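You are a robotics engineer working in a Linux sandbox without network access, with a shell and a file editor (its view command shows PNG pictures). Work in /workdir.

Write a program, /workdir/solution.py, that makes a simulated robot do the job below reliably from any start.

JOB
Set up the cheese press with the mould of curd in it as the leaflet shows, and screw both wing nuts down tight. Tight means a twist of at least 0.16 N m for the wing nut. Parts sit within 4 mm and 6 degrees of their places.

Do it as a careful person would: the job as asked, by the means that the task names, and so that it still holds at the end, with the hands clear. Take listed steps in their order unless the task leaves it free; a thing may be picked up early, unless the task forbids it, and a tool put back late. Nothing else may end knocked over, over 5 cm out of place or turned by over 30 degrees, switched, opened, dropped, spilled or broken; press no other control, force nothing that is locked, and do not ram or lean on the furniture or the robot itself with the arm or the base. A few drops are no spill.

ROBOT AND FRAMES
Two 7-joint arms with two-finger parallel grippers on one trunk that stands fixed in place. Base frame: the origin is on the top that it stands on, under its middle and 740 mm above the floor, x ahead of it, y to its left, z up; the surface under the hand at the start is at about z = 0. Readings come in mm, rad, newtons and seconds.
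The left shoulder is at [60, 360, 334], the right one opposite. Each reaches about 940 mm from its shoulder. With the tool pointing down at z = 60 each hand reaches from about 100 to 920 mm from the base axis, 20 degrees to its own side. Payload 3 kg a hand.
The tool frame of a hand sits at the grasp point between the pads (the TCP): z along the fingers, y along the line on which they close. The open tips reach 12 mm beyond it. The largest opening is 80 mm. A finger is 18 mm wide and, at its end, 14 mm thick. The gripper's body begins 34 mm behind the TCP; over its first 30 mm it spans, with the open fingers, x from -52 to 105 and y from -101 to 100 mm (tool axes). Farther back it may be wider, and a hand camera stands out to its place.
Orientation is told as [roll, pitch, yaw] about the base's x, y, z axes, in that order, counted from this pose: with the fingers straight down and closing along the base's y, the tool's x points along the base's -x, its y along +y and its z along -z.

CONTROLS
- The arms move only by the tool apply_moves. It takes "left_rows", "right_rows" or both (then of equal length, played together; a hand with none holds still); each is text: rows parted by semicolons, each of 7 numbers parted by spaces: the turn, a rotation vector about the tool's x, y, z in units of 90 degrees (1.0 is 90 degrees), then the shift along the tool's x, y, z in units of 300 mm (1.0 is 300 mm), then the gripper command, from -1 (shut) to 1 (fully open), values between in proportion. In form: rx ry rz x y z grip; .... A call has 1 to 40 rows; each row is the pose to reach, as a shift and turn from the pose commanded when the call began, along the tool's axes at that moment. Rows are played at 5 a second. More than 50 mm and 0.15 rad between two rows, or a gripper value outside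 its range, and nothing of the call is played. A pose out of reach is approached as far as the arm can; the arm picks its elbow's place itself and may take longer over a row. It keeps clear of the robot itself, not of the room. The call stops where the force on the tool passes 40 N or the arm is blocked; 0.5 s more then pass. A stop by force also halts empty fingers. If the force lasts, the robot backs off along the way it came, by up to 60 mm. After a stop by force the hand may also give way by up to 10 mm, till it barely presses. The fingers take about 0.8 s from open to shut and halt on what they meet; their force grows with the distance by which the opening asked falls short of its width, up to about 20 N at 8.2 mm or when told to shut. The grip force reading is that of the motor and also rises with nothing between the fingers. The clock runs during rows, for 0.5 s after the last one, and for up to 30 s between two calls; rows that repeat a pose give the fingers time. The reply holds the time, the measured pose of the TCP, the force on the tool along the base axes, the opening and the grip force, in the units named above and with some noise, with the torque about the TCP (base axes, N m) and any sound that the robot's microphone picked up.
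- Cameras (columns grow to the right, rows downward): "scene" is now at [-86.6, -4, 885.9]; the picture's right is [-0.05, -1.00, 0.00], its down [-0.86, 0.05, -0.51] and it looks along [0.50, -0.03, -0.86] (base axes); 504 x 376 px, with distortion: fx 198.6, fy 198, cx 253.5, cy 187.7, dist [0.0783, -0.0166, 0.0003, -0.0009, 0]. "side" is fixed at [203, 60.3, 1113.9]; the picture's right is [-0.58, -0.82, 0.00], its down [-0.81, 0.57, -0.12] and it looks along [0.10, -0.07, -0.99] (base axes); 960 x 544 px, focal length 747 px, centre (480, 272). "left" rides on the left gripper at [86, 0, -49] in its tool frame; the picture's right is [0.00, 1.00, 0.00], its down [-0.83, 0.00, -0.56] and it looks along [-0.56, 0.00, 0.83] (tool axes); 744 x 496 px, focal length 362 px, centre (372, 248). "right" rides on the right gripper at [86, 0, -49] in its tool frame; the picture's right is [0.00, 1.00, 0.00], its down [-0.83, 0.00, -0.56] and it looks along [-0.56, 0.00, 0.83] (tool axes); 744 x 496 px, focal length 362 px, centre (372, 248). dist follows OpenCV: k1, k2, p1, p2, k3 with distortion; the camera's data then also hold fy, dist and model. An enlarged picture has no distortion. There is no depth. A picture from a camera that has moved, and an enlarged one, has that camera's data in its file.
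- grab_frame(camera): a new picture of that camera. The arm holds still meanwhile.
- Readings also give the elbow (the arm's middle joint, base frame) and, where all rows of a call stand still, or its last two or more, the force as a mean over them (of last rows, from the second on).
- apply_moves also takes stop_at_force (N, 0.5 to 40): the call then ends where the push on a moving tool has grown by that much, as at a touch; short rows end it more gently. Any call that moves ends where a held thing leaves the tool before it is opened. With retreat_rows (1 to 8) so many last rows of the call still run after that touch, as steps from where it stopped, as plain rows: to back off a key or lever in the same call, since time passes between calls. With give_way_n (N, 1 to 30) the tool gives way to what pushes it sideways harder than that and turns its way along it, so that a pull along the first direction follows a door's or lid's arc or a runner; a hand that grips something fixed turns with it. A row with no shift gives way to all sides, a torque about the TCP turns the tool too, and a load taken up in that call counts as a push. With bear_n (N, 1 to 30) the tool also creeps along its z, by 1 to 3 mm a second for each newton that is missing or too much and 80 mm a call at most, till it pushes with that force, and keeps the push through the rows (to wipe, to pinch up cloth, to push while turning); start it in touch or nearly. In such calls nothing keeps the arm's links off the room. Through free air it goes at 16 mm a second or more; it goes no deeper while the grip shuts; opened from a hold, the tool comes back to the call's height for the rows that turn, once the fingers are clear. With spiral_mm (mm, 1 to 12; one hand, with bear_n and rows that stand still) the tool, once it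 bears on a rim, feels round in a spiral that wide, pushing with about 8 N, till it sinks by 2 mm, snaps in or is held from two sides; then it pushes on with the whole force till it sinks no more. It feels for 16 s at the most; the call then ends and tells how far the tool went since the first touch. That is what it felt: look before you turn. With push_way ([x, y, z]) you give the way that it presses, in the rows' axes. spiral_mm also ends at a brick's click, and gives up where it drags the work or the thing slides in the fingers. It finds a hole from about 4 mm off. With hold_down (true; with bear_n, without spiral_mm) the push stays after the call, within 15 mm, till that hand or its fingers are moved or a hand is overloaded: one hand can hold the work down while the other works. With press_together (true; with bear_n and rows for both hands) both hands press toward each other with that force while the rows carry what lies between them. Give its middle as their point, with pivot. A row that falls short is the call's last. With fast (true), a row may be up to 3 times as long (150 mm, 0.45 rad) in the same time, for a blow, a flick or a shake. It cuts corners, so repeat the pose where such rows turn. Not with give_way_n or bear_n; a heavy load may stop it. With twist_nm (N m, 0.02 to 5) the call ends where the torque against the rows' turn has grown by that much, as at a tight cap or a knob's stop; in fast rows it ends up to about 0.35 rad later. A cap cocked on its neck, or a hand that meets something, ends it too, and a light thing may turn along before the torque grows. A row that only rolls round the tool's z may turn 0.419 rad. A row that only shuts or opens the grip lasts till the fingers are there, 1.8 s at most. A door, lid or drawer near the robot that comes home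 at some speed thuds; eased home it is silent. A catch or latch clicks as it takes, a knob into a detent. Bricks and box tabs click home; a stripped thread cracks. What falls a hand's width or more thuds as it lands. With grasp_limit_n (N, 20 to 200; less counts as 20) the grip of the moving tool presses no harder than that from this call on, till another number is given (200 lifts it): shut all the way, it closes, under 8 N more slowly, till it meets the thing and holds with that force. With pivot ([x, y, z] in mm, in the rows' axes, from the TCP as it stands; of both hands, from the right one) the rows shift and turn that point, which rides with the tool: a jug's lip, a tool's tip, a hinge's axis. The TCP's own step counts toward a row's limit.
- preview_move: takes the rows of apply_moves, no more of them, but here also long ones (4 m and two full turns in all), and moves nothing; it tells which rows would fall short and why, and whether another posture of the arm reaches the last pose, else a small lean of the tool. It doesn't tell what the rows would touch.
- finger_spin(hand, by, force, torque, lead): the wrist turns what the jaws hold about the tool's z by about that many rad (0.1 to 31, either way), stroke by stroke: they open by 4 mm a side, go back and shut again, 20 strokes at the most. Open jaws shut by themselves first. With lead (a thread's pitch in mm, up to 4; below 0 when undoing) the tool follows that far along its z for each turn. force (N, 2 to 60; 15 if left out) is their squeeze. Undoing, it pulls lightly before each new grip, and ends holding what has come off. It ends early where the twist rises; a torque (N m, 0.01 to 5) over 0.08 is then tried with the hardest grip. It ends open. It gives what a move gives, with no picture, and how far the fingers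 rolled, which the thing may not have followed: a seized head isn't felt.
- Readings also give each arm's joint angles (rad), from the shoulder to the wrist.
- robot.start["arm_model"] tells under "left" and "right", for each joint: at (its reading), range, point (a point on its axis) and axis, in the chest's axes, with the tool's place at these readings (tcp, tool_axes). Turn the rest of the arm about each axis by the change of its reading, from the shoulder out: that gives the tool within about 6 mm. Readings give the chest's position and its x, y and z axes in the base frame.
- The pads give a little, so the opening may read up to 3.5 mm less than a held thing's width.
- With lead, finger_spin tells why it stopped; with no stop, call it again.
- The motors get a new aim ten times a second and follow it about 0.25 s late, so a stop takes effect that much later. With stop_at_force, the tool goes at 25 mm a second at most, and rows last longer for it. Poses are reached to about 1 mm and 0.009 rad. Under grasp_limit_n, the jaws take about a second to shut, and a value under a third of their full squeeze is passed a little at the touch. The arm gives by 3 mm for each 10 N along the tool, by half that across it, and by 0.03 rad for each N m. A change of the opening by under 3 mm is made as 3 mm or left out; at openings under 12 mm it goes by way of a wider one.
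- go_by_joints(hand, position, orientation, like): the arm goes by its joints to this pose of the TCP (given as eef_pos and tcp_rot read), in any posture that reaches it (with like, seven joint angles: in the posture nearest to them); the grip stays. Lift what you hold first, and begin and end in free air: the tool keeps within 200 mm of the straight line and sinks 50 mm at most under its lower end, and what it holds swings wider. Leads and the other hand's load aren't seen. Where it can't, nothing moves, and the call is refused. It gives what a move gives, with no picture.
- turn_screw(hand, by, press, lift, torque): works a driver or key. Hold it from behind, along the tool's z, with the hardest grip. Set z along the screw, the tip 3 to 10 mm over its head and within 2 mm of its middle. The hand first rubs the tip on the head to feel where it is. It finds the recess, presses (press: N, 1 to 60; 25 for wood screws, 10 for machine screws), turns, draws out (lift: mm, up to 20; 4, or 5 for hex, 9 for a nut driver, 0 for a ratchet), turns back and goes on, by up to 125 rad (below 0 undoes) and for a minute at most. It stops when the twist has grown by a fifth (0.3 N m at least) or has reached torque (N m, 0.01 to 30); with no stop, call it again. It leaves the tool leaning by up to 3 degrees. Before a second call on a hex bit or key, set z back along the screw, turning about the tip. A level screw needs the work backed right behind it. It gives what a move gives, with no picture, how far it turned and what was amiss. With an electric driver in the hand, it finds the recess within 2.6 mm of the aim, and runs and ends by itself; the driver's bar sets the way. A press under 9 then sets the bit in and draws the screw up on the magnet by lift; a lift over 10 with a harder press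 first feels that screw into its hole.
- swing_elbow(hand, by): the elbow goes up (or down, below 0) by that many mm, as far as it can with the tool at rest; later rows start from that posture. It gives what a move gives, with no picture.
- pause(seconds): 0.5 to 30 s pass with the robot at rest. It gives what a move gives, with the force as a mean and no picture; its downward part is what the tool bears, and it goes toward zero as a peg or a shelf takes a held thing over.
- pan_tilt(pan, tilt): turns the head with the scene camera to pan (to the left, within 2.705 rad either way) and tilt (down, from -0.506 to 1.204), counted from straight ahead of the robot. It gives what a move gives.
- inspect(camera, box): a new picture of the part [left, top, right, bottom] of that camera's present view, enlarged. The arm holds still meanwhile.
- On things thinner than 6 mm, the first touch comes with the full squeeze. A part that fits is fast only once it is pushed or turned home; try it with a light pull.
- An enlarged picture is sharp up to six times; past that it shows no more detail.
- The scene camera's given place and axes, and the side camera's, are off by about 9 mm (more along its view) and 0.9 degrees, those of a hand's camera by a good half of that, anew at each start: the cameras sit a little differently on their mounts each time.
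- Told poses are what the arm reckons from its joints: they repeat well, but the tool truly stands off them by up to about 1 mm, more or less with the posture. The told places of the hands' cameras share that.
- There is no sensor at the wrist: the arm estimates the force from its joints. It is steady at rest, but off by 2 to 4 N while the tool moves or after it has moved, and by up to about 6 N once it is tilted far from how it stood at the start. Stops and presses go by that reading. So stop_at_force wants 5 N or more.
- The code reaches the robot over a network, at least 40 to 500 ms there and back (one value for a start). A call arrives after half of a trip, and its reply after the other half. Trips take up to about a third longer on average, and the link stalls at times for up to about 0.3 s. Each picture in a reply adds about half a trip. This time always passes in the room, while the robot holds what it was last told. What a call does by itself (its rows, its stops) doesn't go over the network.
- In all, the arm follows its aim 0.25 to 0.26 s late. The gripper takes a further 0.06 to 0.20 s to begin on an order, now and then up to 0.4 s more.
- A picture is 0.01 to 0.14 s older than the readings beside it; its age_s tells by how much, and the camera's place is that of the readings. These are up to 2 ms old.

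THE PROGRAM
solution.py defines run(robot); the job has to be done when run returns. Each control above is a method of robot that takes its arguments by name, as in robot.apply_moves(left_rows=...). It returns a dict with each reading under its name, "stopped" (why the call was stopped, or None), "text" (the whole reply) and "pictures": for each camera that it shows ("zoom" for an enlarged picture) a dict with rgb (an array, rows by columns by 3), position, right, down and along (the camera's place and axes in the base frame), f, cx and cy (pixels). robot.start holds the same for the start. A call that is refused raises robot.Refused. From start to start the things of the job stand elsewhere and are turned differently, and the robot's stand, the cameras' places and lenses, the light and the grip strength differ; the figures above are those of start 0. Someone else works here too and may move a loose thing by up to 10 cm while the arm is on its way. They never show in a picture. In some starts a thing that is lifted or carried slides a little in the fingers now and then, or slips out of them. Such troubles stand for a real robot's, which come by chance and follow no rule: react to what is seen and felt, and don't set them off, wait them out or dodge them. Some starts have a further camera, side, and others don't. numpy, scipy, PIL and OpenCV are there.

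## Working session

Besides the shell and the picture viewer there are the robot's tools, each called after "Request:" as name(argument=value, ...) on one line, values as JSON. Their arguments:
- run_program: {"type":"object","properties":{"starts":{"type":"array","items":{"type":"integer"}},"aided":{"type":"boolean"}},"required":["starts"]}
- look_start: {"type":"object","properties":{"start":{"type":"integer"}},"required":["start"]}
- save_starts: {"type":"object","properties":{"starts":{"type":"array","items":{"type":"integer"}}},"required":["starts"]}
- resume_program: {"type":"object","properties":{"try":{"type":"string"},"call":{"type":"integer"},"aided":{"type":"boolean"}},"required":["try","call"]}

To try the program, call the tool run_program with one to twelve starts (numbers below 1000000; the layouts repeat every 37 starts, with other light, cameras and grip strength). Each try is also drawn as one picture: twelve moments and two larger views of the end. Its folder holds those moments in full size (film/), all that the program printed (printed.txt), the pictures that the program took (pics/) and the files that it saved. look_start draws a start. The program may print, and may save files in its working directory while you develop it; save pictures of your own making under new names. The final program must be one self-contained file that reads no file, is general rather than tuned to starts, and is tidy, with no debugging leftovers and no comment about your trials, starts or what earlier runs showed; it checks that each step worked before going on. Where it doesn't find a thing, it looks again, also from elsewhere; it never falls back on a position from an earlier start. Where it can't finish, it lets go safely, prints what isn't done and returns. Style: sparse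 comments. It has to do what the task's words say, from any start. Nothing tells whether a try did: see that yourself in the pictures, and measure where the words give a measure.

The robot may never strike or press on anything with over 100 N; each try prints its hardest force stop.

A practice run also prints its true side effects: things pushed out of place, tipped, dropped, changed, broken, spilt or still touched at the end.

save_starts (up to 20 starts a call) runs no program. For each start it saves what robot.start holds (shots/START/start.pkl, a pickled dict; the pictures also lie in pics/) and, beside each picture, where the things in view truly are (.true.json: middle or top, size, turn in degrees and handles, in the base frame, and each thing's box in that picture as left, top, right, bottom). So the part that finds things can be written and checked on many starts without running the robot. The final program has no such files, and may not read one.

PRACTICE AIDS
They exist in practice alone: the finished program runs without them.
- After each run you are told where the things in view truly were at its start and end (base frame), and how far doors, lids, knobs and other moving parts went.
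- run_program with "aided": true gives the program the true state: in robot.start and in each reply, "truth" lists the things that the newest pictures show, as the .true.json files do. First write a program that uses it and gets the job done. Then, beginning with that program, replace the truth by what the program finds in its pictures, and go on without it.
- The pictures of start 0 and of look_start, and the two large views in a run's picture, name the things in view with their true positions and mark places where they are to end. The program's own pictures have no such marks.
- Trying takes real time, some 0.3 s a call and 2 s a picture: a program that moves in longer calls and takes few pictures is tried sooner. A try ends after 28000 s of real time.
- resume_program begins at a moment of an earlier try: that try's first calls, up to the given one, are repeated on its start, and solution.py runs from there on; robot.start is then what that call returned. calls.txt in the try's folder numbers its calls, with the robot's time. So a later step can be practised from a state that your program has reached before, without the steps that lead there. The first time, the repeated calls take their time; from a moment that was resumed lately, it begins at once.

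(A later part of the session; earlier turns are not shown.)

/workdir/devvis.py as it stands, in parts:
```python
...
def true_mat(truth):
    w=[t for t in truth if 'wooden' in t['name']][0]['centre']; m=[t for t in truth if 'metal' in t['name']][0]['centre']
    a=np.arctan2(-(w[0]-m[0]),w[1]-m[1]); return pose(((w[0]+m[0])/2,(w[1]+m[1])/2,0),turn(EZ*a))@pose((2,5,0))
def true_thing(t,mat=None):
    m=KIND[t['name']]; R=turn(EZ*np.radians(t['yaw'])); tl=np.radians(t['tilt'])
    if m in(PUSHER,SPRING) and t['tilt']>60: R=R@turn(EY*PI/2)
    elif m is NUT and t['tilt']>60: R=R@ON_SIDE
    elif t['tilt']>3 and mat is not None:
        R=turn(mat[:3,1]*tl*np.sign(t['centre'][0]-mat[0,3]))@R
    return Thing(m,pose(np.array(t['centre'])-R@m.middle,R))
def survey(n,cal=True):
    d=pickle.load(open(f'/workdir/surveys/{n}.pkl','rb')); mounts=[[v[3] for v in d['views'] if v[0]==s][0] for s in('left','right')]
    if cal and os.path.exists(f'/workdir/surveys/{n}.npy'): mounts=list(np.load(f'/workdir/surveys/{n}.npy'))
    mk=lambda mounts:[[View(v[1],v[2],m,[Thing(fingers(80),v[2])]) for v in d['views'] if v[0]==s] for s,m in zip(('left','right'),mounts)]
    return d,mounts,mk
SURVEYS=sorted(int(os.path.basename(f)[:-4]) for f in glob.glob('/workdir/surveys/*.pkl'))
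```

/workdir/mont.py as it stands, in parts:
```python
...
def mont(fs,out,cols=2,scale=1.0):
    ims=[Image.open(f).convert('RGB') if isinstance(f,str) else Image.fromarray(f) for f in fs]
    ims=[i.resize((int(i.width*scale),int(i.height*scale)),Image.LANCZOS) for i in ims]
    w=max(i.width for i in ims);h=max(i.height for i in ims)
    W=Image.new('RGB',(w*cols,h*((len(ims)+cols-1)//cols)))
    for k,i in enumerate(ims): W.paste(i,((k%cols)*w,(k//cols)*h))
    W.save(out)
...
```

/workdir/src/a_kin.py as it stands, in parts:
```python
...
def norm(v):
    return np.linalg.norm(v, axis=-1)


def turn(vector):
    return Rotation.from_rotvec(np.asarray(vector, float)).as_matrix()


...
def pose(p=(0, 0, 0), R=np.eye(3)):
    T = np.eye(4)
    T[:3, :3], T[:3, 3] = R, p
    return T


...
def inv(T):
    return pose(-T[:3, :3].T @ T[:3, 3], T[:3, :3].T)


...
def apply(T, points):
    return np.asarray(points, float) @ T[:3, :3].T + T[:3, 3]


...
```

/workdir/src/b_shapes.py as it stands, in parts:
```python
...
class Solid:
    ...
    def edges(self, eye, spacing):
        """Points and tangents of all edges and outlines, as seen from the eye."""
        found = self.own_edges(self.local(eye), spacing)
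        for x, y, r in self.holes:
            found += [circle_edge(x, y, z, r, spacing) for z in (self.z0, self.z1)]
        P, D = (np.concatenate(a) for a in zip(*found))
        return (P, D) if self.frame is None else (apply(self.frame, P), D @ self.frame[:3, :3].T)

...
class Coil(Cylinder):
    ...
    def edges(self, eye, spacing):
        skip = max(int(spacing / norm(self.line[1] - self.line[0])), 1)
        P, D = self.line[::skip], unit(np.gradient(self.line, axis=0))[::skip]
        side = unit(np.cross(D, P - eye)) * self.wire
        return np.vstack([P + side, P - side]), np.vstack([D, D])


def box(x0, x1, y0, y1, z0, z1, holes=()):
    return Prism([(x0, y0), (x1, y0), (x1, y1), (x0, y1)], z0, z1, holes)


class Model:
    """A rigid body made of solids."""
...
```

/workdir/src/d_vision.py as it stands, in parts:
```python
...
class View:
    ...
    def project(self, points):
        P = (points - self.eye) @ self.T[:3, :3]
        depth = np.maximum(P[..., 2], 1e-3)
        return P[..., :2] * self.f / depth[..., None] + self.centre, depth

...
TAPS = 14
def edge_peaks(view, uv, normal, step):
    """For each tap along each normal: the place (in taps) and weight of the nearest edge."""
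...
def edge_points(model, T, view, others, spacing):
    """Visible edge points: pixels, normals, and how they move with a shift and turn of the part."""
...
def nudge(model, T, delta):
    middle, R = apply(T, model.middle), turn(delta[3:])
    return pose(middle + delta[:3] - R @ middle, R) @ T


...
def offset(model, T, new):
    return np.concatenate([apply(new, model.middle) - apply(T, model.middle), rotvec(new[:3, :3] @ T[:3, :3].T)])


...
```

```bash
cd /workdir; cat src/e_arm.py src/f_room.py
```

```text
# ---------------------------------------------------------- the robot's body

# Spheres (x, y, z, radius) that cover each link, in its own frame.
LINK_BALLS = [np.array(balls, float) for balls in (
    [(0, 0, -170, 62), (0, 0, -110, 62), (0, -30, -50, 66), (0, -70, 0, 62), (0, 0, 0, 62)],
    [(0, 0, 70, 62), (0, -50, 35, 66), (0, -110, 0, 66), (0, -170, 0, 64)],
    [(0, 0, -100, 62), (20, 10, -55, 64), (82, 55, 0, 58), (50, 35, -25, 64), (82, 10, 0, 58)],
    [(0, 0, 55, 58), (-40, 35, 30, 64), (-82, 75, 0, 64), (-82, 115, 0, 62)],
    [(0, 0, -225, 62), (0, 30, -185, 58), (0, 65, -135, 42), (0, 85, -90, 38), (0, 92, -45, 42),
     (0, 80, 0, 52), (0, 35, 0, 52)],
    [(0, 0, 10, 52), (45, 10, 5, 52), (88, 35, 0, 50), (88, -15, 0, 50)])]
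LINK_RADII = np.concatenate(LINK_BALLS)[:, 3]
SHOULDER_BALLS = len(LINK_BALLS[0]) + len(LINK_BALLS[1])
FOREARM_BALLS = len(LINK_BALLS[4]) + len(LINK_BALLS[5])

HAND_BALLS = np.array(
    [(0, y, -54, 21) for y in np.linspace(-82, 82, 13)]
    + [(0, y, -80, 25) for y in np.linspace(-78, 78, 7)]
    + [(x, y, z, 8) for x in (-44, -32) for y in (-7, 7) for z in (-44, -55, -66)]
    + [(90, 0, -56, 20), (72, 0, -68, 10), (58, 0, -74, 10), (44, 0, -80, 10), (30, 0, -85, 10)]
    + [(0, 0, -95, 36), (0, 0, -127, 52), (0, 0, -160, 52)]
    + [(0, s * y, -117, r) for s in (1, -1) for y, r in ((45, 26), (62, 24))], float)
TIP_POINTS = np.array([p for p in itertools.product(
    np.linspace(-9, 9, 5), np.linspace(0, 14, 4), np.linspace(-6, 12, 5))
    if abs(p[0]) == 9 or p[1] in (0, 14) or p[2] == 12])
FINGER_BALLS = np.array([(0, 12, -13, 9), (0, 16, -22, 10), (0, 17, -32, 10)], float)
HAND_MARGIN, TIP_MARGIN, LINK_MARGIN, TRAVEL_MARGIN = 2, 1.2, 10, 22
JOINT_WEIGHTS = np.array([1.2, 1.2, 0.8, 1, 0.5, 0.5, 0.3])


def hand_balls(opening, fine=True):
    tip = np.column_stack([TIP_POINTS, np.full(len(TIP_POINTS), TIP_MARGIN)]) if fine else [(0, 7, 3, 15)]
    finger = np.vstack([tip, FINGER_BALLS]) + (0, opening / 2, 0, 0)
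    return np.vstack([HAND_BALLS + (0, 0, 0, HAND_MARGIN), finger, finger * (1, -1, 1, 1)])


def hand_clearance(obstacles, poses, opening):
    balls = hand_balls(opening)
    return clearance(obstacles, spread(poses, balls[:, :3]), balls[:, 3], 8)


def fingers(opening):
    h = opening / 2
    outlines = [[(h - 0.5, -8), (h + 16, -8), (h + 15, 13), (h - 0.5, 13)],
                [(h + 1, -6), (h + 8, -45), (h + 32, -45), (h + 28, -20), (h + 16, -6)]]
    sideways = pose(R=np.column_stack([EY, EZ, EX]))
    return Model([Prism(outline, -10, 10, frame=spin(EZ, angle) @ sideways)
                  for outline in outlines for angle in (0, PI)])


def camera_pose(picture):
    R = np.column_stack([picture["right"], picture["down"], picture["along"]])
    return pose(picture["position"], Rotation.from_matrix(R).as_matrix())


class Setback(Exception):
    """A step went wrong in a way that another attempt may mend."""


class Arm:
    """One arm with its gripper and camera."""

    def __init__(self, room, side):
        self.room, self.side, self.robot = room, side, room.robot
        self.chain = Chain(side, self.robot.start)
        self.aim, self.jaws, self.held = self.T, 80.0, None
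        self.told_mount = inv(self.T) @ camera_pose(self.robot.start["pictures"][side])
        self.mount = self.told_mount
        self.rng = np.random.default_rng(0)

    def reading(self, name):
        return np.array(self.room.readings[f"{self.side}_{name}"])

    @property
    def T(self):
        return pose(self.reading("eef_pos"), Rotation.from_euler("xyz", self.reading("tcp_rot")).as_matrix() @ DOWN)

    @property
    def q(self):
        return self.chain.from_reading(self.reading("joint angles"))

    @property
    def opening(self):
        return float(self.reading("opening"))

    @property
    def other(self):
        return next(arm for arm in self.room.arms if arm is not self)

    # Checks

    def link_centres(self, frames):
        return np.concatenate([spread(T, balls[:, :3]) for T, balls in zip(frames, LINK_BALLS)], -2)

    def body(self, q=None):
        frames, hand = self.chain.frames(self.q if q is None else q), hand_balls(80, False)
        return Balls(np.vstack([self.link_centres(frames), apply(frames[7], hand[:, :3])]),
                     np.concatenate([LINK_RADII, hand[:, 3]]))

    def clearance(self, q, obstacles, riders=None):
        """The gap that the links, and any spheres that ride on the tool, keep at each posture."""
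        frames = self.chain.frames(q)
        centres, radii = self.link_centres(frames), LINK_RADII + LINK_MARGIN
        hand = HAND_BALLS[::2] if riders is None else riders
        outer = np.concatenate([centres[..., -FOREARM_BALLS:, :], spread(frames[7], hand[:, :3])], -2)
        sizes = np.concatenate([radii[-FOREARM_BALLS:], hand[:, 3] + 5])
        own = (norm(outer[..., None, :] - centres[..., None, :SHOULDER_BALLS, :])
               - sizes[:, None] - LINK_RADII[:SHOULDER_BALLS]).min((-1, -2))
        if riders is not None:
            centres = np.concatenate([centres, outer[..., FOREARM_BALLS:, :]], -2)
            radii = np.concatenate([radii, hand[:, 3]])
        return np.minimum(own, clearance(obstacles, centres[..., SHOULDER_BALLS:, :], radii[SHOULDER_BALLS:]))

    def riders(self):
        balls = hand_balls(self.opening, False)
        if self.held is None:
            return balls
        cover = self.held.model.cover
        return np.vstack([balls, np.column_stack([apply(self.held.T, cover[:, :3]), cover[:, 3]])])

    def trace(self, q, poses, obstacles):
        """Follows tool poses (..., steps, 4, 4) from postures q: the end postures and the room to spare."""
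        room = np.full(len(q), np.inf)
        q = q.copy()
        for k in range(poses.shape[-3]):
            live = np.flatnonzero(room > 0)
            if len(live):
                step = poses[k] if poses.ndim == 3 else poses[live, k]
                new, miss = self.chain.follow(q[live], step)
                smooth = (miss < 1) & (abs(new - q[live]).max(1) < 0.6)
                spare = np.minimum(self.clearance(new, obstacles), (self.chain.slack(new) - 0.1) * 150)
                room[live], q[live] = np.minimum(room[live], np.where(smooth, spare, -1)), new
        return q, room

    def can_follow(self, poses, obstacles):
        return self.trace(self.q[None], np.array(in_steps(self.aim, poses, 35, 0.15)), obstacles)[1][0] > 0

    def best_leg(self, legs, costs, obstacles):
        """The cheapest of some straight approaches that the arm can follow: cost, index, first posture."""
        best = (np.inf, None, None)
        order = np.argsort(costs)
        for batch in (order[k:k + 16] for k in range(0, len(order), 16)):
            if costs[batch[0]] > best[0] - 0.7:
                break
            q, index = self.chain.postures(legs[batch, -1], 0.09, 0.11)
            if not len(q):
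                continue
            q, room = self.trace(q, legs[batch[index], ::-1], obstacles)
            cost = (costs[batch[index]] + 0.25 * norm((q - self.home) * JOINT_WEIGHTS)
                    + 0.1 * norm((q - self.q) * JOINT_WEIGHTS) + np.maximum(25 - room, 0) / 25
                    + 3 * np.maximum(0.15 - abs(q[:, 1]), 0))
            cost[room <= 0] = np.inf
            k = np.argmin(cost)
            if cost[k] < best[0]:
                best = (cost[k], batch[index[k]], q[k])
        return best

    home = np.array([0, -0.3, 0, -2.2, 0, 2.0, 0])

    def route(self, goal, obstacles):
        """Postures between which the arm can go straight by its joints, from here to the goal."""
        riders, chain = self.riders(), self.chain
        ends = np.array([self.q, goal])
        tools = chain.tool(ends)
        ups = tools[:, 2, :3]
        level = self.held is not None and self.held.model.stays_level

        def gaps(q):
            room = self.clearance(q, obstacles, riders)
            if level:
                room[(chain.tool(q)[:, 2, :3] @ ups.T).max(1) < np.cos(0.4)] = -np.inf
            return room

        end_gaps = gaps(ends)

        def is_free(q):
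            needed = end_gaps - 2 + 40 * cdist(q * JOINT_WEIGHTS, ends * JOINT_WEIGHTS)
            return gaps(q) >= np.minimum(needed.min(1), TRAVEL_MARGIN)

        def edge_is_free(a, b):
            return is_free(np.linspace(a, b, int(norm((a - b) * JOINT_WEIGHTS) / 0.03) + 2)).all()

        if edge_is_free(*ends):
            return [goal]
        lifted = [ends]
        for _ in range(4):
            tools = tools + pose((0, 0, 50)) - np.eye(4)
            lifted.append(np.clip(chain.follow(lifted[-1], tools)[0], chain.low + 0.1, chain.high - 0.1))
        nodes = np.vstack(lifted)
        for scatter in (0.3, 0.6, 1.0):
            mix = self.rng.uniform(size=(120, 1))
            more = lifted[3][0] * mix + lifted[3][1] * (1 - mix) + self.rng.normal(size=(120, 7)) * scatter
            if level:
                for _ in range(3):
                    T = chain.tool(more)
                    T[:, :3, :3] = turn(np.cross(T[:, :3, :3] @ ups[0], EZ)) @ T[:, :3, :3]
                    more = chain.follow(more, T, 2)[0]
            nodes = np.vstack([nodes, more[chain.slack(more) > 0.1]])
            nodes = np.vstack([ends, nodes[2:][is_free(nodes[2:])]])
            lengths = cdist(nodes * JOINT_WEIGHTS, nodes * JOINT_WEIGHTS) + 0.4
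            passed = set()
            for _ in range(150):
                before = dijkstra(lengths, indices=1, return_predecessors=True)[1]
                if before[0] < 0:
                    break
                path = [0]
                while path[-1] != 1:
                    path.append(before[path[-1]])
                for a, b in zip(path, path[1:]):
                    if (a, b) not in passed and not edge_is_free(nodes[a], nodes[b]):
                        lengths[a, b] = lengths[b, a] = 0
                        break
                    passed.add((a, b))
                else:
                    return list(nodes[path[1:]])
        raise Setback(f"no free way for the {self.side} arm")

    # Motions

    def call(self, control, **arguments):
        try:
            reply = getattr(self.robot, control)(**arguments)
        except self.robot.Refused as refusal:
            raise Setback(f"{control} was refused: {refusal}")
        self.room.readings = {**self.room.readings, **reply}
        stop = reply.get("stopped")
        if stop:
            self.aim = self.T
            if "left the tool" in stop:
                raise Setback("the part slipped out of the fingers")
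        return stop

    def play(self, steps, jaws=None, **options):
        """Plays tool poses as rows and tells why they were stopped, if they were."""
        jaws = [self.jaws] * len(steps) if jaws is None else jaws
        for k in range(0, len(steps), 40):
            rows = []
            for T, opening in zip(steps[k:k + 40], jaws[k:k + 40]):
                D = inv(self.aim) @ T
                row = [*rotvec(D[:3, :3]) / (PI / 2), *D[:3, 3] / 300, np.clip(opening / 40 - 1, -1, 1)]
                rows.append(" ".join(f"{value:.6f}" for value in row))
            stop = self.call("apply_moves", **{f"{self.side}_rows": ";".join(rows)}, **options)
            self.jaws = opening
            if stop:
                return stop
            self.aim = T
            if gap(self.T, T)[0] > 6 and "bear_n" not in options:
                self.aim = self.T
                return "it fell short"
        return None

    def feel(self, *poses, speed=25, force=7):
        """Moves until the tool touches something, and tells whether it did."""
        stop = self.play(in_steps(self.aim, poses, speed / 5, 0.05), stop_at_force=force)
        if stop and "force" not in stop:
            raise Setback(f"the {self.side} arm stopped: {stop}")
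        return stop is not None

    def move(self, *poses, speed=70):
        stop = self.play(in_steps(self.aim, poses, speed / 5, 0.1))
        if stop:
            raise Setback(f"the {self.side} arm stopped: {stop}")

    def grip(self, opening):
        self.play([self.aim], [opening])

    def travel(self, goal, obstacles):
        for via in self.route(goal, obstacles):
            parts = int(norm((via - self.q) * JOINT_WEIGHTS) / 1.0) + 1
            for q in np.linspace(self.q, via, parts + 1)[1:]:
                T = self.chain.tool(q)
                angles = Rotation.from_matrix(T[:3, :3] @ DOWN).as_euler("xyz")
                stop = self.call("go_by_joints", hand=self.side, position=T[:3, 3].tolist(),
                                 orientation=angles.tolist(), like=self.chain.to_reading(q).tolist())
                if stop or norm(self.body().centres - self.body(q).centres).max() > 70:
                    self.aim = self.T
                    raise Setback(f"the {self.side} arm left its way: {stop}")
                self.aim = T

    def look(self, around=None):
        """A picture from the hand's camera, enlarged to take in the given points."""
        whole = View(self.robot.start["pictures"][self.side], self.T, self.mount)
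        share = 1
        if around is not None:
            uv = np.clip(whole.project(around)[0], 0, whole.size)
            share = max((np.ptp(uv, axis=0) / whole.size).max(), 1 / 5)
        if share > 0.8:
            picture = self.robot.grab_frame(camera=self.side)["pictures"][self.side]
        else:
            size = whole.size * share
            corner = np.clip((uv.min(0) + uv.max(0) - size) / 2, 0, whole.size - size)
            frame = np.rint([*corner, *corner + size]).astype(int).tolist()
            picture = self.robot.inspect(camera=self.side, box=frame)["pictures"]["zoom"]
        tool = camera_pose(picture) @ inv(self.told_mount)
        return View(picture, tool, self.mount, [Thing(fingers(self.opening), tool)])


def in_steps(start, poses, shift, angle):
    steps = []
    for end in poses:
        far, wide = gap(start, end)
        count = int(max(far / shift, wide / angle)) + 1
        steps += [between(start, end, k / count) for k in range(1, count + 1)]
        start = end
    return steps


# ---------------------------------------------------------------- the room

def block(*bounds):
    return Thing(Model([box(*bounds)]))


def robot_stand(arms):
    """The arms' feet and the camera mast between them."""
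    stand = [Thing(Model([Cylinder(75, 0, 170), Cylinder(70, 0, 800, at=(-20, 0))]))]
    foot = Model([Cylinder(72, 0, 140), box(-155, 20, -95, 95, 0, 20), box(-135, 0, -75, 75, 0, 120)])
    return stand + [Thing(foot, pose(arm.chain.shoulder * (1, 1, 0))) for arm in arms]


# Where the left camera stands and looks (x, y) during a survey, and its roll; mirrored on the right.
SURVEY = [((250, 60, 450), (330, 60), -0.5), ((400, 170, 440), (340, 230), -1.2), ((320, 310, 450), (330, 310), 0),
          ((400, 470, 440), (330, 400), 1.2), ((260, 550, 450), (330, 520), 0.4)]


class Room:
    def __init__(self, robot):
        self.robot, self.readings = robot, robot.start
        self.arms = [Arm(self, side) for side in ("left", "right")]
        self.stand = robot_stand(self.arms)
        self.furniture = [block(130, 900, -900, 900, -50, 262), block(650, 900, -900, 900, 0, 900)]
        self.parts = []

    def obstacles(self, arm, without=(), other=None):
        parts = [part for part in self.parts if part not in without]
        return self.stand + self.furniture + parts + [arm.other.body(other)]

    def park_posture(self, arm):
        return np.array([0.85 * np.sign(arm.chain.shoulder[1]), -0.55, 0, -2.15, 0, 1.6, 0])

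    def park(self, arm):
        if abs(arm.q - self.park_posture(arm)).max() > 0.3:
            arm.travel(self.park_posture(arm), self.obstacles(arm))

    def draw_back(self):
        for arm in self.arms:
            x, y, z = arm.T[:3, 3]
            arm.move(pose((min(x, 470), y, max(z, 390)), arm.T[:3, :3]), speed=120)

    def view_from(self, arm, eye, at, roll):
        along = unit(np.subtract(at, eye))
        camera = pose(eye, axes(along, turn(EZ * roll) @ EX))
        _, _, q = arm.best_leg(np.array([[camera @ inv(arm.mount)]]), np.zeros(1), self.obstacles(arm))
        if q is None:
            return None
        arm.travel(q, self.obstacles(arm))
        return arm.look()

    def survey(self, arm):
        self.park(arm.other)
        side = np.sign(arm.chain.shoulder[1])
        views = [self.view_from(arm, (x, side * y, z), (u, side * v, 0), side * roll)
                 for (x, y, z), (u, v), roll in SURVEY]
        return [view for view in views if view]
```

```bash
cd /workdir; cat dev.py devvis.py fake.py build.sh /tmp/t.py /tmp/x.py
```

```text
import glob as _g
for _f in sorted(_g.glob('/workdir/src/[a-z]_*.py')): exec(compile(open(_f).read(),_f,'exec'))
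exec(open('/workdir/devvis.py').read()); exec(open('/workdir/fake.py').read())
import time
import json,glob,os,pickle,sys
from PIL import Image
from mont import mont
np.set_printoptions(suppress=True,linewidth=170,precision=3)
def loadv(f,fix=np.eye(4)):
    c=json.load(open(f[:-4]+'.json')); c['rgb']=np.array(Image.open(f).convert('RGB')); return View(c,camera_pose(c),fix)
def draw(view,items,k=1,others=(),crop=0,sp=None):
    im=cv2.resize(view.rgb,None,fx=k,fy=k,interpolation=cv2.INTER_CUBIC); allp=[]
    for t in items:
        uv,n,J=edge_points(t.model,t.T,view,[o for o in others if o is not t],sp or (0.35*t.model.reach**.62+.3)/1.5); allp.append(uv)
        for p in uv: cv2.circle(im,tuple((((p+.5)*k-.5)*16).astype(int)),12,(255,0,255),-1,cv2.LINE_AA,4)
    if crop:
        c=view.project(items[0].middle)[0]*k; im=cv2.getRectSubPix(im,(crop,crop),tuple(map(float,np.rint(c)+.5)))
    return im
KIND={'cheese press frame':FRAME,'whey dish':DISH,'drain plate':DRAIN,'mould of curd':MOULD,'round follower':FOLLOWER,'pusher block':PUSHER,'wooden press bar':WOODEN_BAR,'metal top bar':METAL_BAR,'thick washer':WASHER,'pressure spring':SPRING,'wing nut':NUT}
def true_mat(truth):
    w=[t for t in truth if 'wooden' in t['name']][0]['centre']; m=[t for t in truth if 'metal' in t['name']][0]['centre']
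    a=np.arctan2(-(w[0]-m[0]),w[1]-m[1]); return pose(((w[0]+m[0])/2,(w[1]+m[1])/2,0),turn(EZ*a))@pose((2,5,0))
def true_thing(t,mat=None):
    m=KIND[t['name']]; R=turn(EZ*np.radians(t['yaw'])); tl=np.radians(t['tilt'])
    if m in(PUSHER,SPRING) and t['tilt']>60: R=R@turn(EY*PI/2)
    elif m is NUT and t['tilt']>60: R=R@ON_SIDE
    elif t['tilt']>3 and mat is not None:
        R=turn(mat[:3,1]*tl*np.sign(t['centre'][0]-mat[0,3]))@R
    return Thing(m,pose(np.array(t['centre'])-R@m.middle,R))
def survey(n,cal=True):
    d=pickle.load(open(f'/workdir/surveys/{n}.pkl','rb')); mounts=[[v[3] for v in d['views'] if v[0]==s][0] for s in('left','right')]
    if cal and os.path.exists(f'/workdir/surveys/{n}.npy'): mounts=list(np.load(f'/workdir/surveys/{n}.npy'))
    mk=lambda mounts:[[View(v[1],v[2],m,[Thing(fingers(80),v[2])]) for v in d['views'] if v[0]==s] for s,m in zip(('left','right'),mounts)]
    return d,mounts,mk
SURVEYS=sorted(int(os.path.basename(f)[:-4]) for f in glob.glob('/workdir/surveys/*.pkl'))
# kinematic stand-in for the robot (no physics, no pictures)
import pickle
class Fake:
    class Refused(Exception): pass
    def __init__(s,n):
        s.start=pickle.load(open(f'/workdir/shots/{n}/start.pkl','rb')); s.ch={h:Chain(h,s.start) for h in('left','right')}
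        s.q={h:s.ch[h].from_reading(s.start[h+'_joint angles']) for h in s.ch}; s.op={h:80. for h in s.ch}; s.calls=0
        s.mount={h:inv(s.ch[h].tool(s.q[h]))@camera_pose(s.start['pictures'][h]) for h in s.ch}
    def r(s):
        s.calls+=1; o={'stopped':None,'text':''}
        for h in s.ch:
            T=s.ch[h].tool(s.q[h]); o[h+'_eef_pos']=T[:3,3]; o[h+'_tcp_rot']=Rotation.from_matrix(T[:3,:3]@DOWN).as_euler('xyz'); o[h+'_joint angles']=s.ch[h].to_reading(s.q[h]); o[h+'_opening']=s.op[h]
        return o
    def go_by_joints(s,hand,position,orientation,like): s.q[hand]=s.ch[hand].from_reading(like); return s.r()
    def apply_moves(s,**k):
        for h in s.ch:
            if h+'_rows' in k:
                A=s.ch[h].tool(s.q[h])
                for row in k[h+'_rows'].split(';'):
                    v=np.array(row.split(),float); s.q[h]=s.ch[h].follow(s.q[h],A@pose(v[3:6]*300,turn(v[:3]*PI/2)))[0]; s.op[h]=(v[6]+1)*40
        return s.r()
    def grab_frame(s,camera):
        C=s.ch[camera].tool(s.q[camera])@s.mount[camera]; p=dict(s.start['pictures'][camera]); p.update(position=C[:3,3],right=C[:3,0],down=C[:3,1],along=C[:3,2]); return {'pictures':{camera:p}}
#!/bin/bash
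# usage: build.sh [extra files...]  -> solution.py
cd /workdir; cat src/[a-z]_*.py "$@" > solution.py
exec(open('dev.py').read())
for n in SURVEYS:
    t0=time.time(); d,m0,mk=survey(n,False); M=true_mat(d['truth']); mounts=m0
    true=[Thing(MAT,M)]+[true_thing(t,M) for t in d['truth'] if KIND[t['name']] in(FRAME,DRAIN,WOODEN_BAR,METAL_BAR,DISH,FOLLOWER,MOULD)]; things=true
    for doubt in (8,2):
        mounts,things=calibrate(mounts,mk(mounts),things,doubt)
    np.save(f'surveys/{n}.npy',mounts)
    print(n,[((inv(a)@b)[:3,3].round(1),np.degrees(rotvec((inv(a)@b)[:3,:3])).round(2)) for a,b in zip(m0,mounts)],round(time.time()-t0,1))
    print('   ',[(a.model.name[:4],(a.middle-b.middle).round(1).tolist()) for a,b in zip(things,true)])
    if n==47: V=sum(mk(mounts),[]); mont([draw(V[i],things,1.3,things) for i in(0,3,5,6)],'v/a.png',2)

def run(robot):
    import pickle
    np.set_printoptions(suppress=True,precision=2,linewidth=200)
    room=Room(robot); room.draw_back()
    def travel(self,goal,obstacles):
        for via in self.route(goal, obstacles):
            parts = int(norm((via - self.q) * JOINT_WEIGHTS) / 1.0) + 1
            for q in np.linspace(self.q, via, parts + 1)[1:]:
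                T = self.chain.tool(q); q0=self.q
                angles = Rotation.from_matrix(T[:3, :3] @ DOWN).as_euler("xyz")
                stop = self.call("go_by_joints", hand=self.side, position=T[:3, 3].tolist(), orientation=angles.tolist(), like=self.chain.to_reading(q).tolist())
                if abs(self.q-q).max()>.04: print(self.side,'from',q0,'to',q,'dq',self.q-q,stop,room.readings['text'][:0])
                self.aim=T
    Arm.travel=travel
    out={'views':[],'start':{k:v for k,v in robot.start.items() if k not in('pictures','truth')}}
    for arm in room.arms:
        for v in room.survey(arm): out['views'].append((arm.side,v.picture,v.tool,arm.mount))
    out['truth']=robot.preview_move(left_rows='0 0 0 0 0 0 1')['truth']
    pickle.dump(out,open('survey.pkl','wb')); print(len(out['views']),len(out['truth']))
```

```bash
cd /workdir; cat meas.py; python3 -c "
import pickle
d=pickle.load(open('surveys/47.pkl','rb'))
for t in d['truth']: print({k:v for k,v in t.items() if k not in('box','boxes')})
"; ls runs runs/006_start0/pics | head -120
```

```text
exec(open('src/a_kin.py').read()+open('src/b_shapes.py').read()+open('src/d_vision.py').read()+open('devvis.py').read())
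P='runs/006_start0/pics/%03d_zoom.png'
def wings(w,t):
    return [Prism(w,-t,t,frame=spin(EZ,a)@spin(EX,PI/2)) for a in (0,PI)]
def measure(name,make,x0,pics,T,show=[]):
    V=[loadv(P%i if isinstance(i,int) else i) for i in pics]; x=np.array(x0,float)
    Ts=[fit(Model(name,make(*x)),T,[v],(6,6,5),0.015,points=2).T for v in V]
    for it in range(6):
        m=Model(name,make(*x)); A=[];b=[];sup=[]
        for k,v in enumerate(V):
            f=fit(m,Ts[k],[v],(1,1,1),0.004,points=2); Ts[k]=f.T; sup.append(round(f.support,2))
            eye=apply(inv(Ts[k]),v.eye); uv,n,J=edge_points(m,Ts[k],v,(),0.8)
            sc=np.median(norm(J[:,:3])); step=max(.12*sc,.7); pl,w=edge_peaks(v,uv,n,step); r=pl[:,TAPS]*step/sc; w=np.sqrt(w[:,TAPS]*np.exp(-.5*(r/(1.0 if it<3 else .4))**2))
            Jd=[]
            from scipy.spatial import cKDTree
            for j in range(len(x)):
                y=x.copy(); y[j]+=0.02; u2,_,_=edge_points(Model(name,make(*y)),Ts[k],v,(),0.8); d,i=cKDTree(u2).query(uv); Jd.append(np.where(d<.06*sc,((u2[i]-uv)*n).sum(1)/.02,0))
            row=np.zeros((len(uv),len(x)+6*len(V))); row[:,:len(x)]=np.array(Jd).T; row[:,len(x)+6*k:len(x)+6*k+6]=J
            A.append(row/sc*w[:,None]); b.append(r*w)
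        A=np.vstack(A); reg=np.r_[np.full(len(x),.5),np.tile([.01,.01,.01,100,100,100],len(V))]
        d=np.linalg.solve(A.T@A+np.diag(reg**2),A.T@np.concatenate(b)); x+=d[:len(x)]
        Ts=[nudge(m,Ts[k],d[len(x)+6*k:len(x)+6*k+6]) for k in range(len(V))]
    print(name,x.round(2),sup,[(t[:3,3]-T[:3,3]).round(1).tolist() for t in Ts])
    return [draw(v,[(m,t)]) for v,t in zip(V,Ts)]
C=Cylinder
if __name__=='__main__':
    o=[]
    o+=measure('drain',lambda a,b,c:[C(60.5,0,a),C(b,0,22,c)],(6,54.5,51),[5,13],pose((462,325,12)))
    o+=measure('dish',lambda a,b:[C(66,0,24,a),C(a,0,b)],(63,3),[7],pose((305,325,12)))
    o+=measure('mould',lambda a,b:[C(50,0,85,a),C(a,0,b)],(47,60),[26],pose((472,-225,12)))
    o+=measure('follower',lambda a,b,c:[C(46,0,a),C(b,0,28,c)],(10,25,21),[27,34],pose((285,-220,12)))
    o+=measure('washer',lambda a,h:[C(12,0,h,a)],(5.5,7),[28,35][:1],pose((366,-320,20)))
    o+=measure('frame',lambda h,a,b,c,d,r:[box(-120,120,-75,75,0,h),C(a,0,c,b),*[C(r,0,245,at=(s*d,0)) for s in (1,-1)]],(25,71.5,67.5,29,95,5),[40],pose((318,40,12),turn(EZ*PI/2)))
    o+=measure('nut',lambda a,h,t:[C(9.5,0,h,a)]+wings([(9,2.5),(14,2.5),(25,13),(25,21),(20.5,24),(9,11)],t),(5.2,11,2.5),[8],pose((420,427,12),turn(EZ*PI/2)))
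    mont(o,'v/a.png',3,.9)
{'name': 'cheese press frame', 'centre': [318.0, -60.0, 135.0], 'size': [240.0, 150.0, 245.0], 'yaw': -90.0, 'tilt': 0, 'foot_top_z': [12.0, 257.0]}
{'name': 'whey dish', 'centre': [184.0, 231.0, 19.0], 'size': [132.0, 132.0, 24.0], 'yaw': 165.0, 'tilt': 7, 'foot_top_z': [-2.0, 41.0]}
{'name': 'drain plate', 'centre': [462.0, 225.0, 23.0], 'size': [121.0, 121.0, 22.0], 'yaw': -90.0, 'tilt': 0, 'foot_top_z': [12.0, 34.0]}
{'name': 'mould of curd', 'centre': [553.0, -343.0, 52.0], 'size': [100.0, 100.0, 85.0], 'yaw': -96.0, 'tilt': 12, 'foot_top_z': [-1.0, 105.0]}
{'name': 'round follower', 'centre': [285.0, -320.0, 26.0], 'size': [92.0, 92.0, 28.0], 'yaw': -90.0, 'tilt': 0, 'foot_top_z': [12.0, 40.0]}
{'name': 'pusher block', 'centre': [488.0, -457.0, 40.0], 'size': [40.0, 40.0, 55.0], 'yaw': 86.0, 'tilt': 0, 'foot_top_z': [12.0, 67.0]}
{'name': 'wooden press bar', 'centre': [380.0, 108.0, 31.0], 'size': [226.0, 40.0, 18.0], 'yaw': 0.0, 'tilt': 0, 'foot_top_z': [22.0, 40.0]}
{'name': 'metal top bar', 'centre': [380.0, -228.0, 26.0], 'size': [226.0, 28.0, 8.0], 'yaw': 0.0, 'tilt': 0, 'foot_top_z': [22.0, 30.0]}
{'name': 'thick washer', 'centre': [260.0, -420.0, 24.0], 'size': [24.0, 24.0, 7.0], 'yaw': -90.0, 'tilt': 0, 'foot_top_z': [20.0, 27.0]}
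{'name': 'thick washer', 'centre': [366.0, -420.0, 24.0], 'size': [24.0, 24.0, 7.0], 'yaw': -90.0, 'tilt': 0, 'foot_top_z': [20.0, 27.0]}
{'name': 'pressure spring', 'centre': [197.0, 43.0, 16.0], 'size': [20.0, 19.0, 32.0], 'yaw': -28.0, 'tilt': 0, 'foot_top_z': [0.0, 32.0]}
{'name': 'thick washer', 'centre': [313.0, -420.0, 24.0], 'size': [24.0, 24.0, 7.0], 'yaw': -90.0, 'tilt': 0, 'foot_top_z': [20.0, 27.0]}
{'name': 'thick washer', 'centre': [419.0, -420.0, 24.0], 'size': [24.0, 24.0, 7.0], 'yaw': -90.0, 'tilt': 0, 'foot_top_z': [20.0, 27.0]}
{'name': 'pressure spring', 'centre': [325.0, 330.0, 28.0], 'size': [20.0, 19.0, 32.0], 'yaw': -90.0, 'tilt': 0, 'foot_top_z': [12.0, 44.0]}
{'name': 'wing nut', 'centre': [413.0, 348.0, 22.0], 'size': [50.0, 19.0, 24.0], 'yaw': 20.0, 'tilt': 90, 'foot_top_z': [12.0, 31.0]}
{'name': 'wing nut', 'centre': [495.0, 372.0, 11.0], 'size': [50.0, 19.0, 24.0], 'yaw': -161.0, 'tilt': 143, 'foot_top_z': [-4.0, 26.0]}
runs:
003_start25
004_start25
005_start25
006_start0
007_start0
008_start0
009_start0
010_start0
011_start0
012_start0
012_start35
013_start37
013_start38
013_start39
013_start41
013_start43
013_start47
013_start49
013_start50
013_start57
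013_start63
013_start69
013_start71
014_start39
014_start43
014_start47
014_start63

runs/006_start0/pics:
000_left.json
000_left.png
000_right.json
000_right.png
000_scene.json
000_scene.png
000_side.json
000_side.png
004_left.json
004_left.png
005_zoom.json
005_zoom.png
007_zoom.json
007_zoom.png
008_zoom.json
008_zoom.png
009_zoom.json
009_zoom.png
010_zoom.json
010_zoom.png
012_left.json
012_left.png
013_zoom.json
013_zoom.png
014_zoom.json
014_zoom.png
019_left.json
019_left.png
020_zoom.json
020_zoom.png
021_zoom.json
021_zoom.png
024_right.json
024_right.png
026_zoom.json
026_zoom.png
027_zoom.json
027_zoom.png
028_zoom.json
028_zoom.png
029_zoom.json
029_zoom.png
033_right.json
033_right.png
034_zoom.json
034_zoom.png
035_zoom.json
035_zoom.png
039_right.json
039_right.png
040_zoom.json
040_zoom.png
041_zoom.json
041_zoom.png
```

View /workdir/start0/pics/000_side.png

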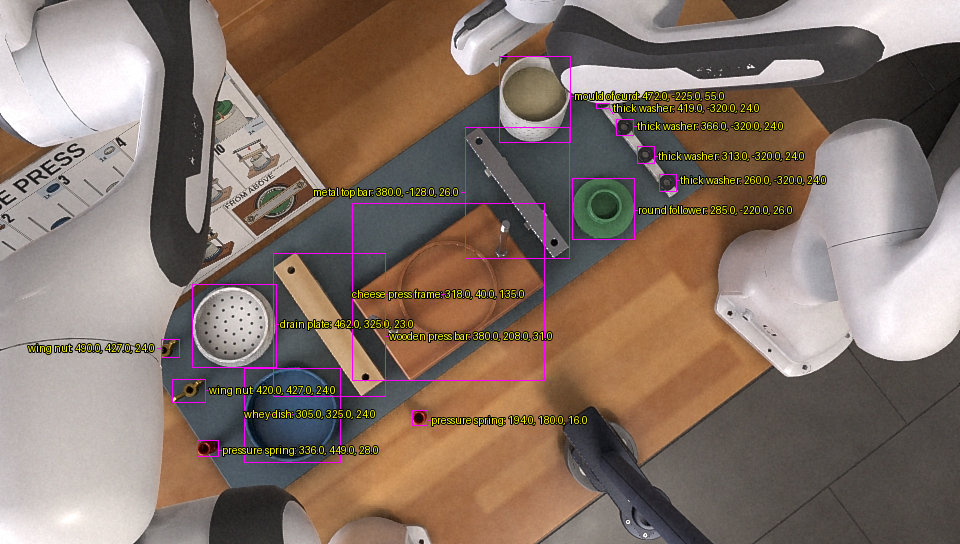

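```bash
cd /workdir; cat > dims.py <<'EOF'
exec(open('dev.py').read())
from scipy.spatial import cKDTree
C=Cylinder
SPEC={ 'mat':(lambda a,b,h:[box(-a,a,-b,b,0,h)],(152.5,418,12)),
 'cheese press frame':(lambda h,a,b,c,top,r,d:[box(-120,120,-75,75,0,h),C(a,h,c,b)]+[C(r,h,top,at=(s*d,0)) for s in(1,-1)],(27,71.7,67.2,33,245,5,95)),
 'whey dish':(lambda a,b,h,c:[C(a,0,h,b),C(b+.1,0,c)],(65.5,63,24,3)),
 'drain plate':(lambda r,a,b,c,h:[C(r,0,a),C(b,a,h,c)],(60.5,6,54.5,50.8,22)),
 'mould of curd':(lambda r,a,b,h:[C(r,0,h,a),C(a+.1,0,b)],(50,46.8,61,85)),
 'round follower':(lambda r,a,b,c,h:[C(r,0,a),C(b,a,h,c)],(46,8,24.4,20.8,28)),
 'pusher block':(lambda r,h:[C(r,0,h)],(20,55)),
 'wooden press bar':(lambda a,b,h,r,d:[box(-a,a,-b,b,0,h,[(s*d,0,r) for s in(1,-1)])],(113,20,18,6,95)),
 'metal top bar':(lambda a,b,h,r,d:[box(-a,a,-b,b,0,h,[(s*d,0,r) for s in(1,-1)])],(113,14,8,6,95)),
 'thick washer':(lambda r,b,h:[C(r,0,h,b)],(12,5.6,7)),
}
X={k:np.array(v[1],float) for k,v in SPEC.items()}; off={}; o=0
for k in SPEC: off[k]=o; o+=len(X[k])
ND=o
S={}
for n in SURVEYS:
    d,mounts,mk=survey(n); M=true_mat(d['truth'])@pose((-3,-5,0)); items=[['mat',M,M.copy(),np.array([5,5,.01,1e-5,1e-5,.01])]]
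    for t in d['truth']:
        if t['name'] in SPEC and t['tilt']<.5:
            th=true_thing(t,M); T=th.T.copy(); T[2,3]=t['foot_top_z'][0]; items.append([t['name'],T,T.copy(),np.array([.35,.35,.1,1e-3,1e-3,.004])])
    S[n]=dict(mk=mk,mounts=mounts,items=items,all=[true_thing(t,M) for t in d['truth']])
for it,tol in enumerate((3,2,1.5,1,.8,.7,.6)):
    mods={k:Model(SPEC[k][0](*X[k])) for k in SPEC}; pert={k:[Model(SPEC[k][0](*(X[k]+.02*e))) for e in np.eye(len(X[k]))] for k in SPEC}
    HD=np.eye(ND)*.3; gD=np.zeros(ND); blocks={}; res={k:[] for k in SPEC}
    for n,s in S.items():
        N=12+6*len(s['items']); H=np.zeros((ND+N,ND+N)); g=np.zeros(ND+N)
        for m,group in enumerate(s['mk'](s['mounts'])):
            for v in group:
                for k,(name,T,T0,sg) in enumerate(s['items']):
                    mod=mods[name]; mid=apply(T,mod.middle); oth=[o for o in s['all'] if norm(o.middle-mid)>6]; sp=0.3*mod.reach**.62+.3
                    uv,nr,J=edge_points(mod,T,v,oth,sp)
                    if len(uv)<10: continue
                    sc=norm(J[:,:3]); pl,w=edge_peaks(v,uv,nr,.7); r=pl[:,TAPS]*.7; w=w[:,TAPS]*np.exp(-.5*(r/tol)**2)*min(1,60/len(uv))*4
                    A=np.zeros((len(uv),ND+N))
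                    for j,pm in enumerate(pert[name]):
                        u2=v.project(apply(T,pm.edges(apply(inv(T),v.eye),sp)[0]))[0]; dd,i=cKDTree(u2).query(uv); A[:,off[name]+j]=np.where(dd<.1*sc,((u2[i]-uv)*nr).sum(1)/.02,0)
                    A[:,ND+12+6*k:ND+18+6*k]=J; R=v.T[:3,:3]; B=np.zeros((6,6)); B[:3,:3]=B[3:,3:]=-R; B[:3,3:]=np.cross(mid-v.eye,R,axis=0)
                    A[:,ND+6*m:ND+6*m+6]=J@B
                    H+=(A.T*w)@A; g+=A.T@(w*r); res[name].append((w.sum(),(w*r*r).sum()))
        for k,(name,T,T0,sg) in enumerate(s['items']):
            i=np.arange(6)+ND+12+6*k; H[i,i]+=sg**-2.; g[i]-=offset(mods[name],T0,T)*sg**-2.
        i=np.arange(12)+ND; H[i,i]+=1e-3
        K=np.linalg.solve(H[ND:,ND:],np.column_stack([H[ND:,:ND],g[ND:]])); HD+=H[:ND,:ND]-H[:ND,ND:]@K[:,:-1]; gD+=g[:ND]-H[:ND,ND:]@K[:,-1]; blocks[n]=K
    dD=np.linalg.solve(HD,gD)
    for n,s in S.items():
        x=(blocks[n][:,-1]-blocks[n][:,:-1]@dD).reshape(-1,6)
        s['mounts']=[m@pose(d[:3],turn(d[3:])) for m,d in zip(s['mounts'],x)]
        for item,d in zip(s['items'],x[2:]): item[1]=nudge(mods[item[0]],item[1],d)
    for k in SPEC: X[k]+=dD[off[k]:off[k]+len(X[k])]
    if it in(3,6):
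        for k in SPEC: print(k,X[k].round(2),np.sqrt(np.sum(res[k],0)[1]/np.sum(res[k],0)[0]).round(2))
for n,s in S.items():
    np.save(f'surveys/{n}.npy',s['mounts']); print(n,(inv(s['items'][0][2])@s['items'][0][1])[:3,3].round(1))
EOF
time python3 dims.py
```

```text
mat [154.01 418.91  10.6 ] 0.43
cheese press frame [ 28.15  71.45  67.16  34.5  244.12   4.61  94.93] 0.57
whey dish [65.59 63.12 23.75  4.05] 0.75
drain plate [60.63  6.81 54.58 50.85 20.6 ] 0.5
mould of curd [50.29 46.67 62.68 84.34] 0.53
round follower [45.89  9.04 24.39 20.44 26.45] 0.42
pusher block [20.05 53.47] 0.35
wooden press bar [113.03  20.34  17.12   4.96  94.96] 0.35
metal top bar [112.96  14.4    6.78   4.79  94.94] 0.47
thick washer [11.55  5.4   5.82] 0.47
mat [154.14 419.05  10.42] 0.34
cheese press frame [ 28.05  71.46  67.06  34.6  244.02   4.63  94.89] 0.4
whey dish [65.82 61.94 22.45  6.03] 0.43
drain plate [60.61  7.36 54.57 50.8  20.85] 0.37
mould of curd [50.34 46.56 62.83 84.2 ] 0.32
round follower [45.93  9.16 24.39 20.43 26.62] 0.33
pusher block [20.06 53.48] 0.29
wooden press bar [113.06  20.33  17.17   4.97  94.99] 0.3
metal top bar [112.97  14.46   6.87   4.74  94.87] 0.33
thick washer [11.55  5.33  5.82] 0.36
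37 [ 0.4  0.7 -0. ]
38 [ 2.   0.6 -0. ]
39 [ 0.8  0.2 -0. ]
41 [ 1.3 -2.3  0. ]
43 [ 1.1 -1.1  0. ]
47 [ 0.2 -1.9  0. ]
49 [ 0.5 -0.6 -0. ]
50 [ 1.   0.4 -0. ]
63 [ 0.6 -1.8 -0. ]
71 [ 0.6  0.5 -0. ]
real	0m36.298s
user	1m10.309s
sys	0m0.764s
```

```bash
cd /workdir; python3 -c "
from mont import mont
from PIL import Image
import numpy as np
P='runs/006_start0/pics/%03d_zoom.png'
mont([np.array(Image.open(P%i).convert('RGB')) for i in (28,35,41,8,14,9,20,21,34)],'v/a.png',3,.8)
"; cat mont.py
```

```text
import sys
from PIL import Image
def mont(fs,out,cols=2,scale=1.0):
    ims=[Image.open(f).convert('RGB') if isinstance(f,str) else Image.fromarray(f) for f in fs]
    ims=[i.resize((int(i.width*scale),int(i.height*scale)),Image.LANCZOS) for i in ims]
    w=max(i.width for i in ims);h=max(i.height for i in ims)
    W=Image.new('RGB',(w*cols,h*((len(ims)+cols-1)//cols)))
    for k,i in enumerate(ims): W.paste(i,((k%cols)*w,(k//cols)*h))
    W.save(out)
if __name__=='__main__':
    mont(sys.argv[4:],sys.argv[1],int(sys.argv[2]),float(sys.argv[3]))
```

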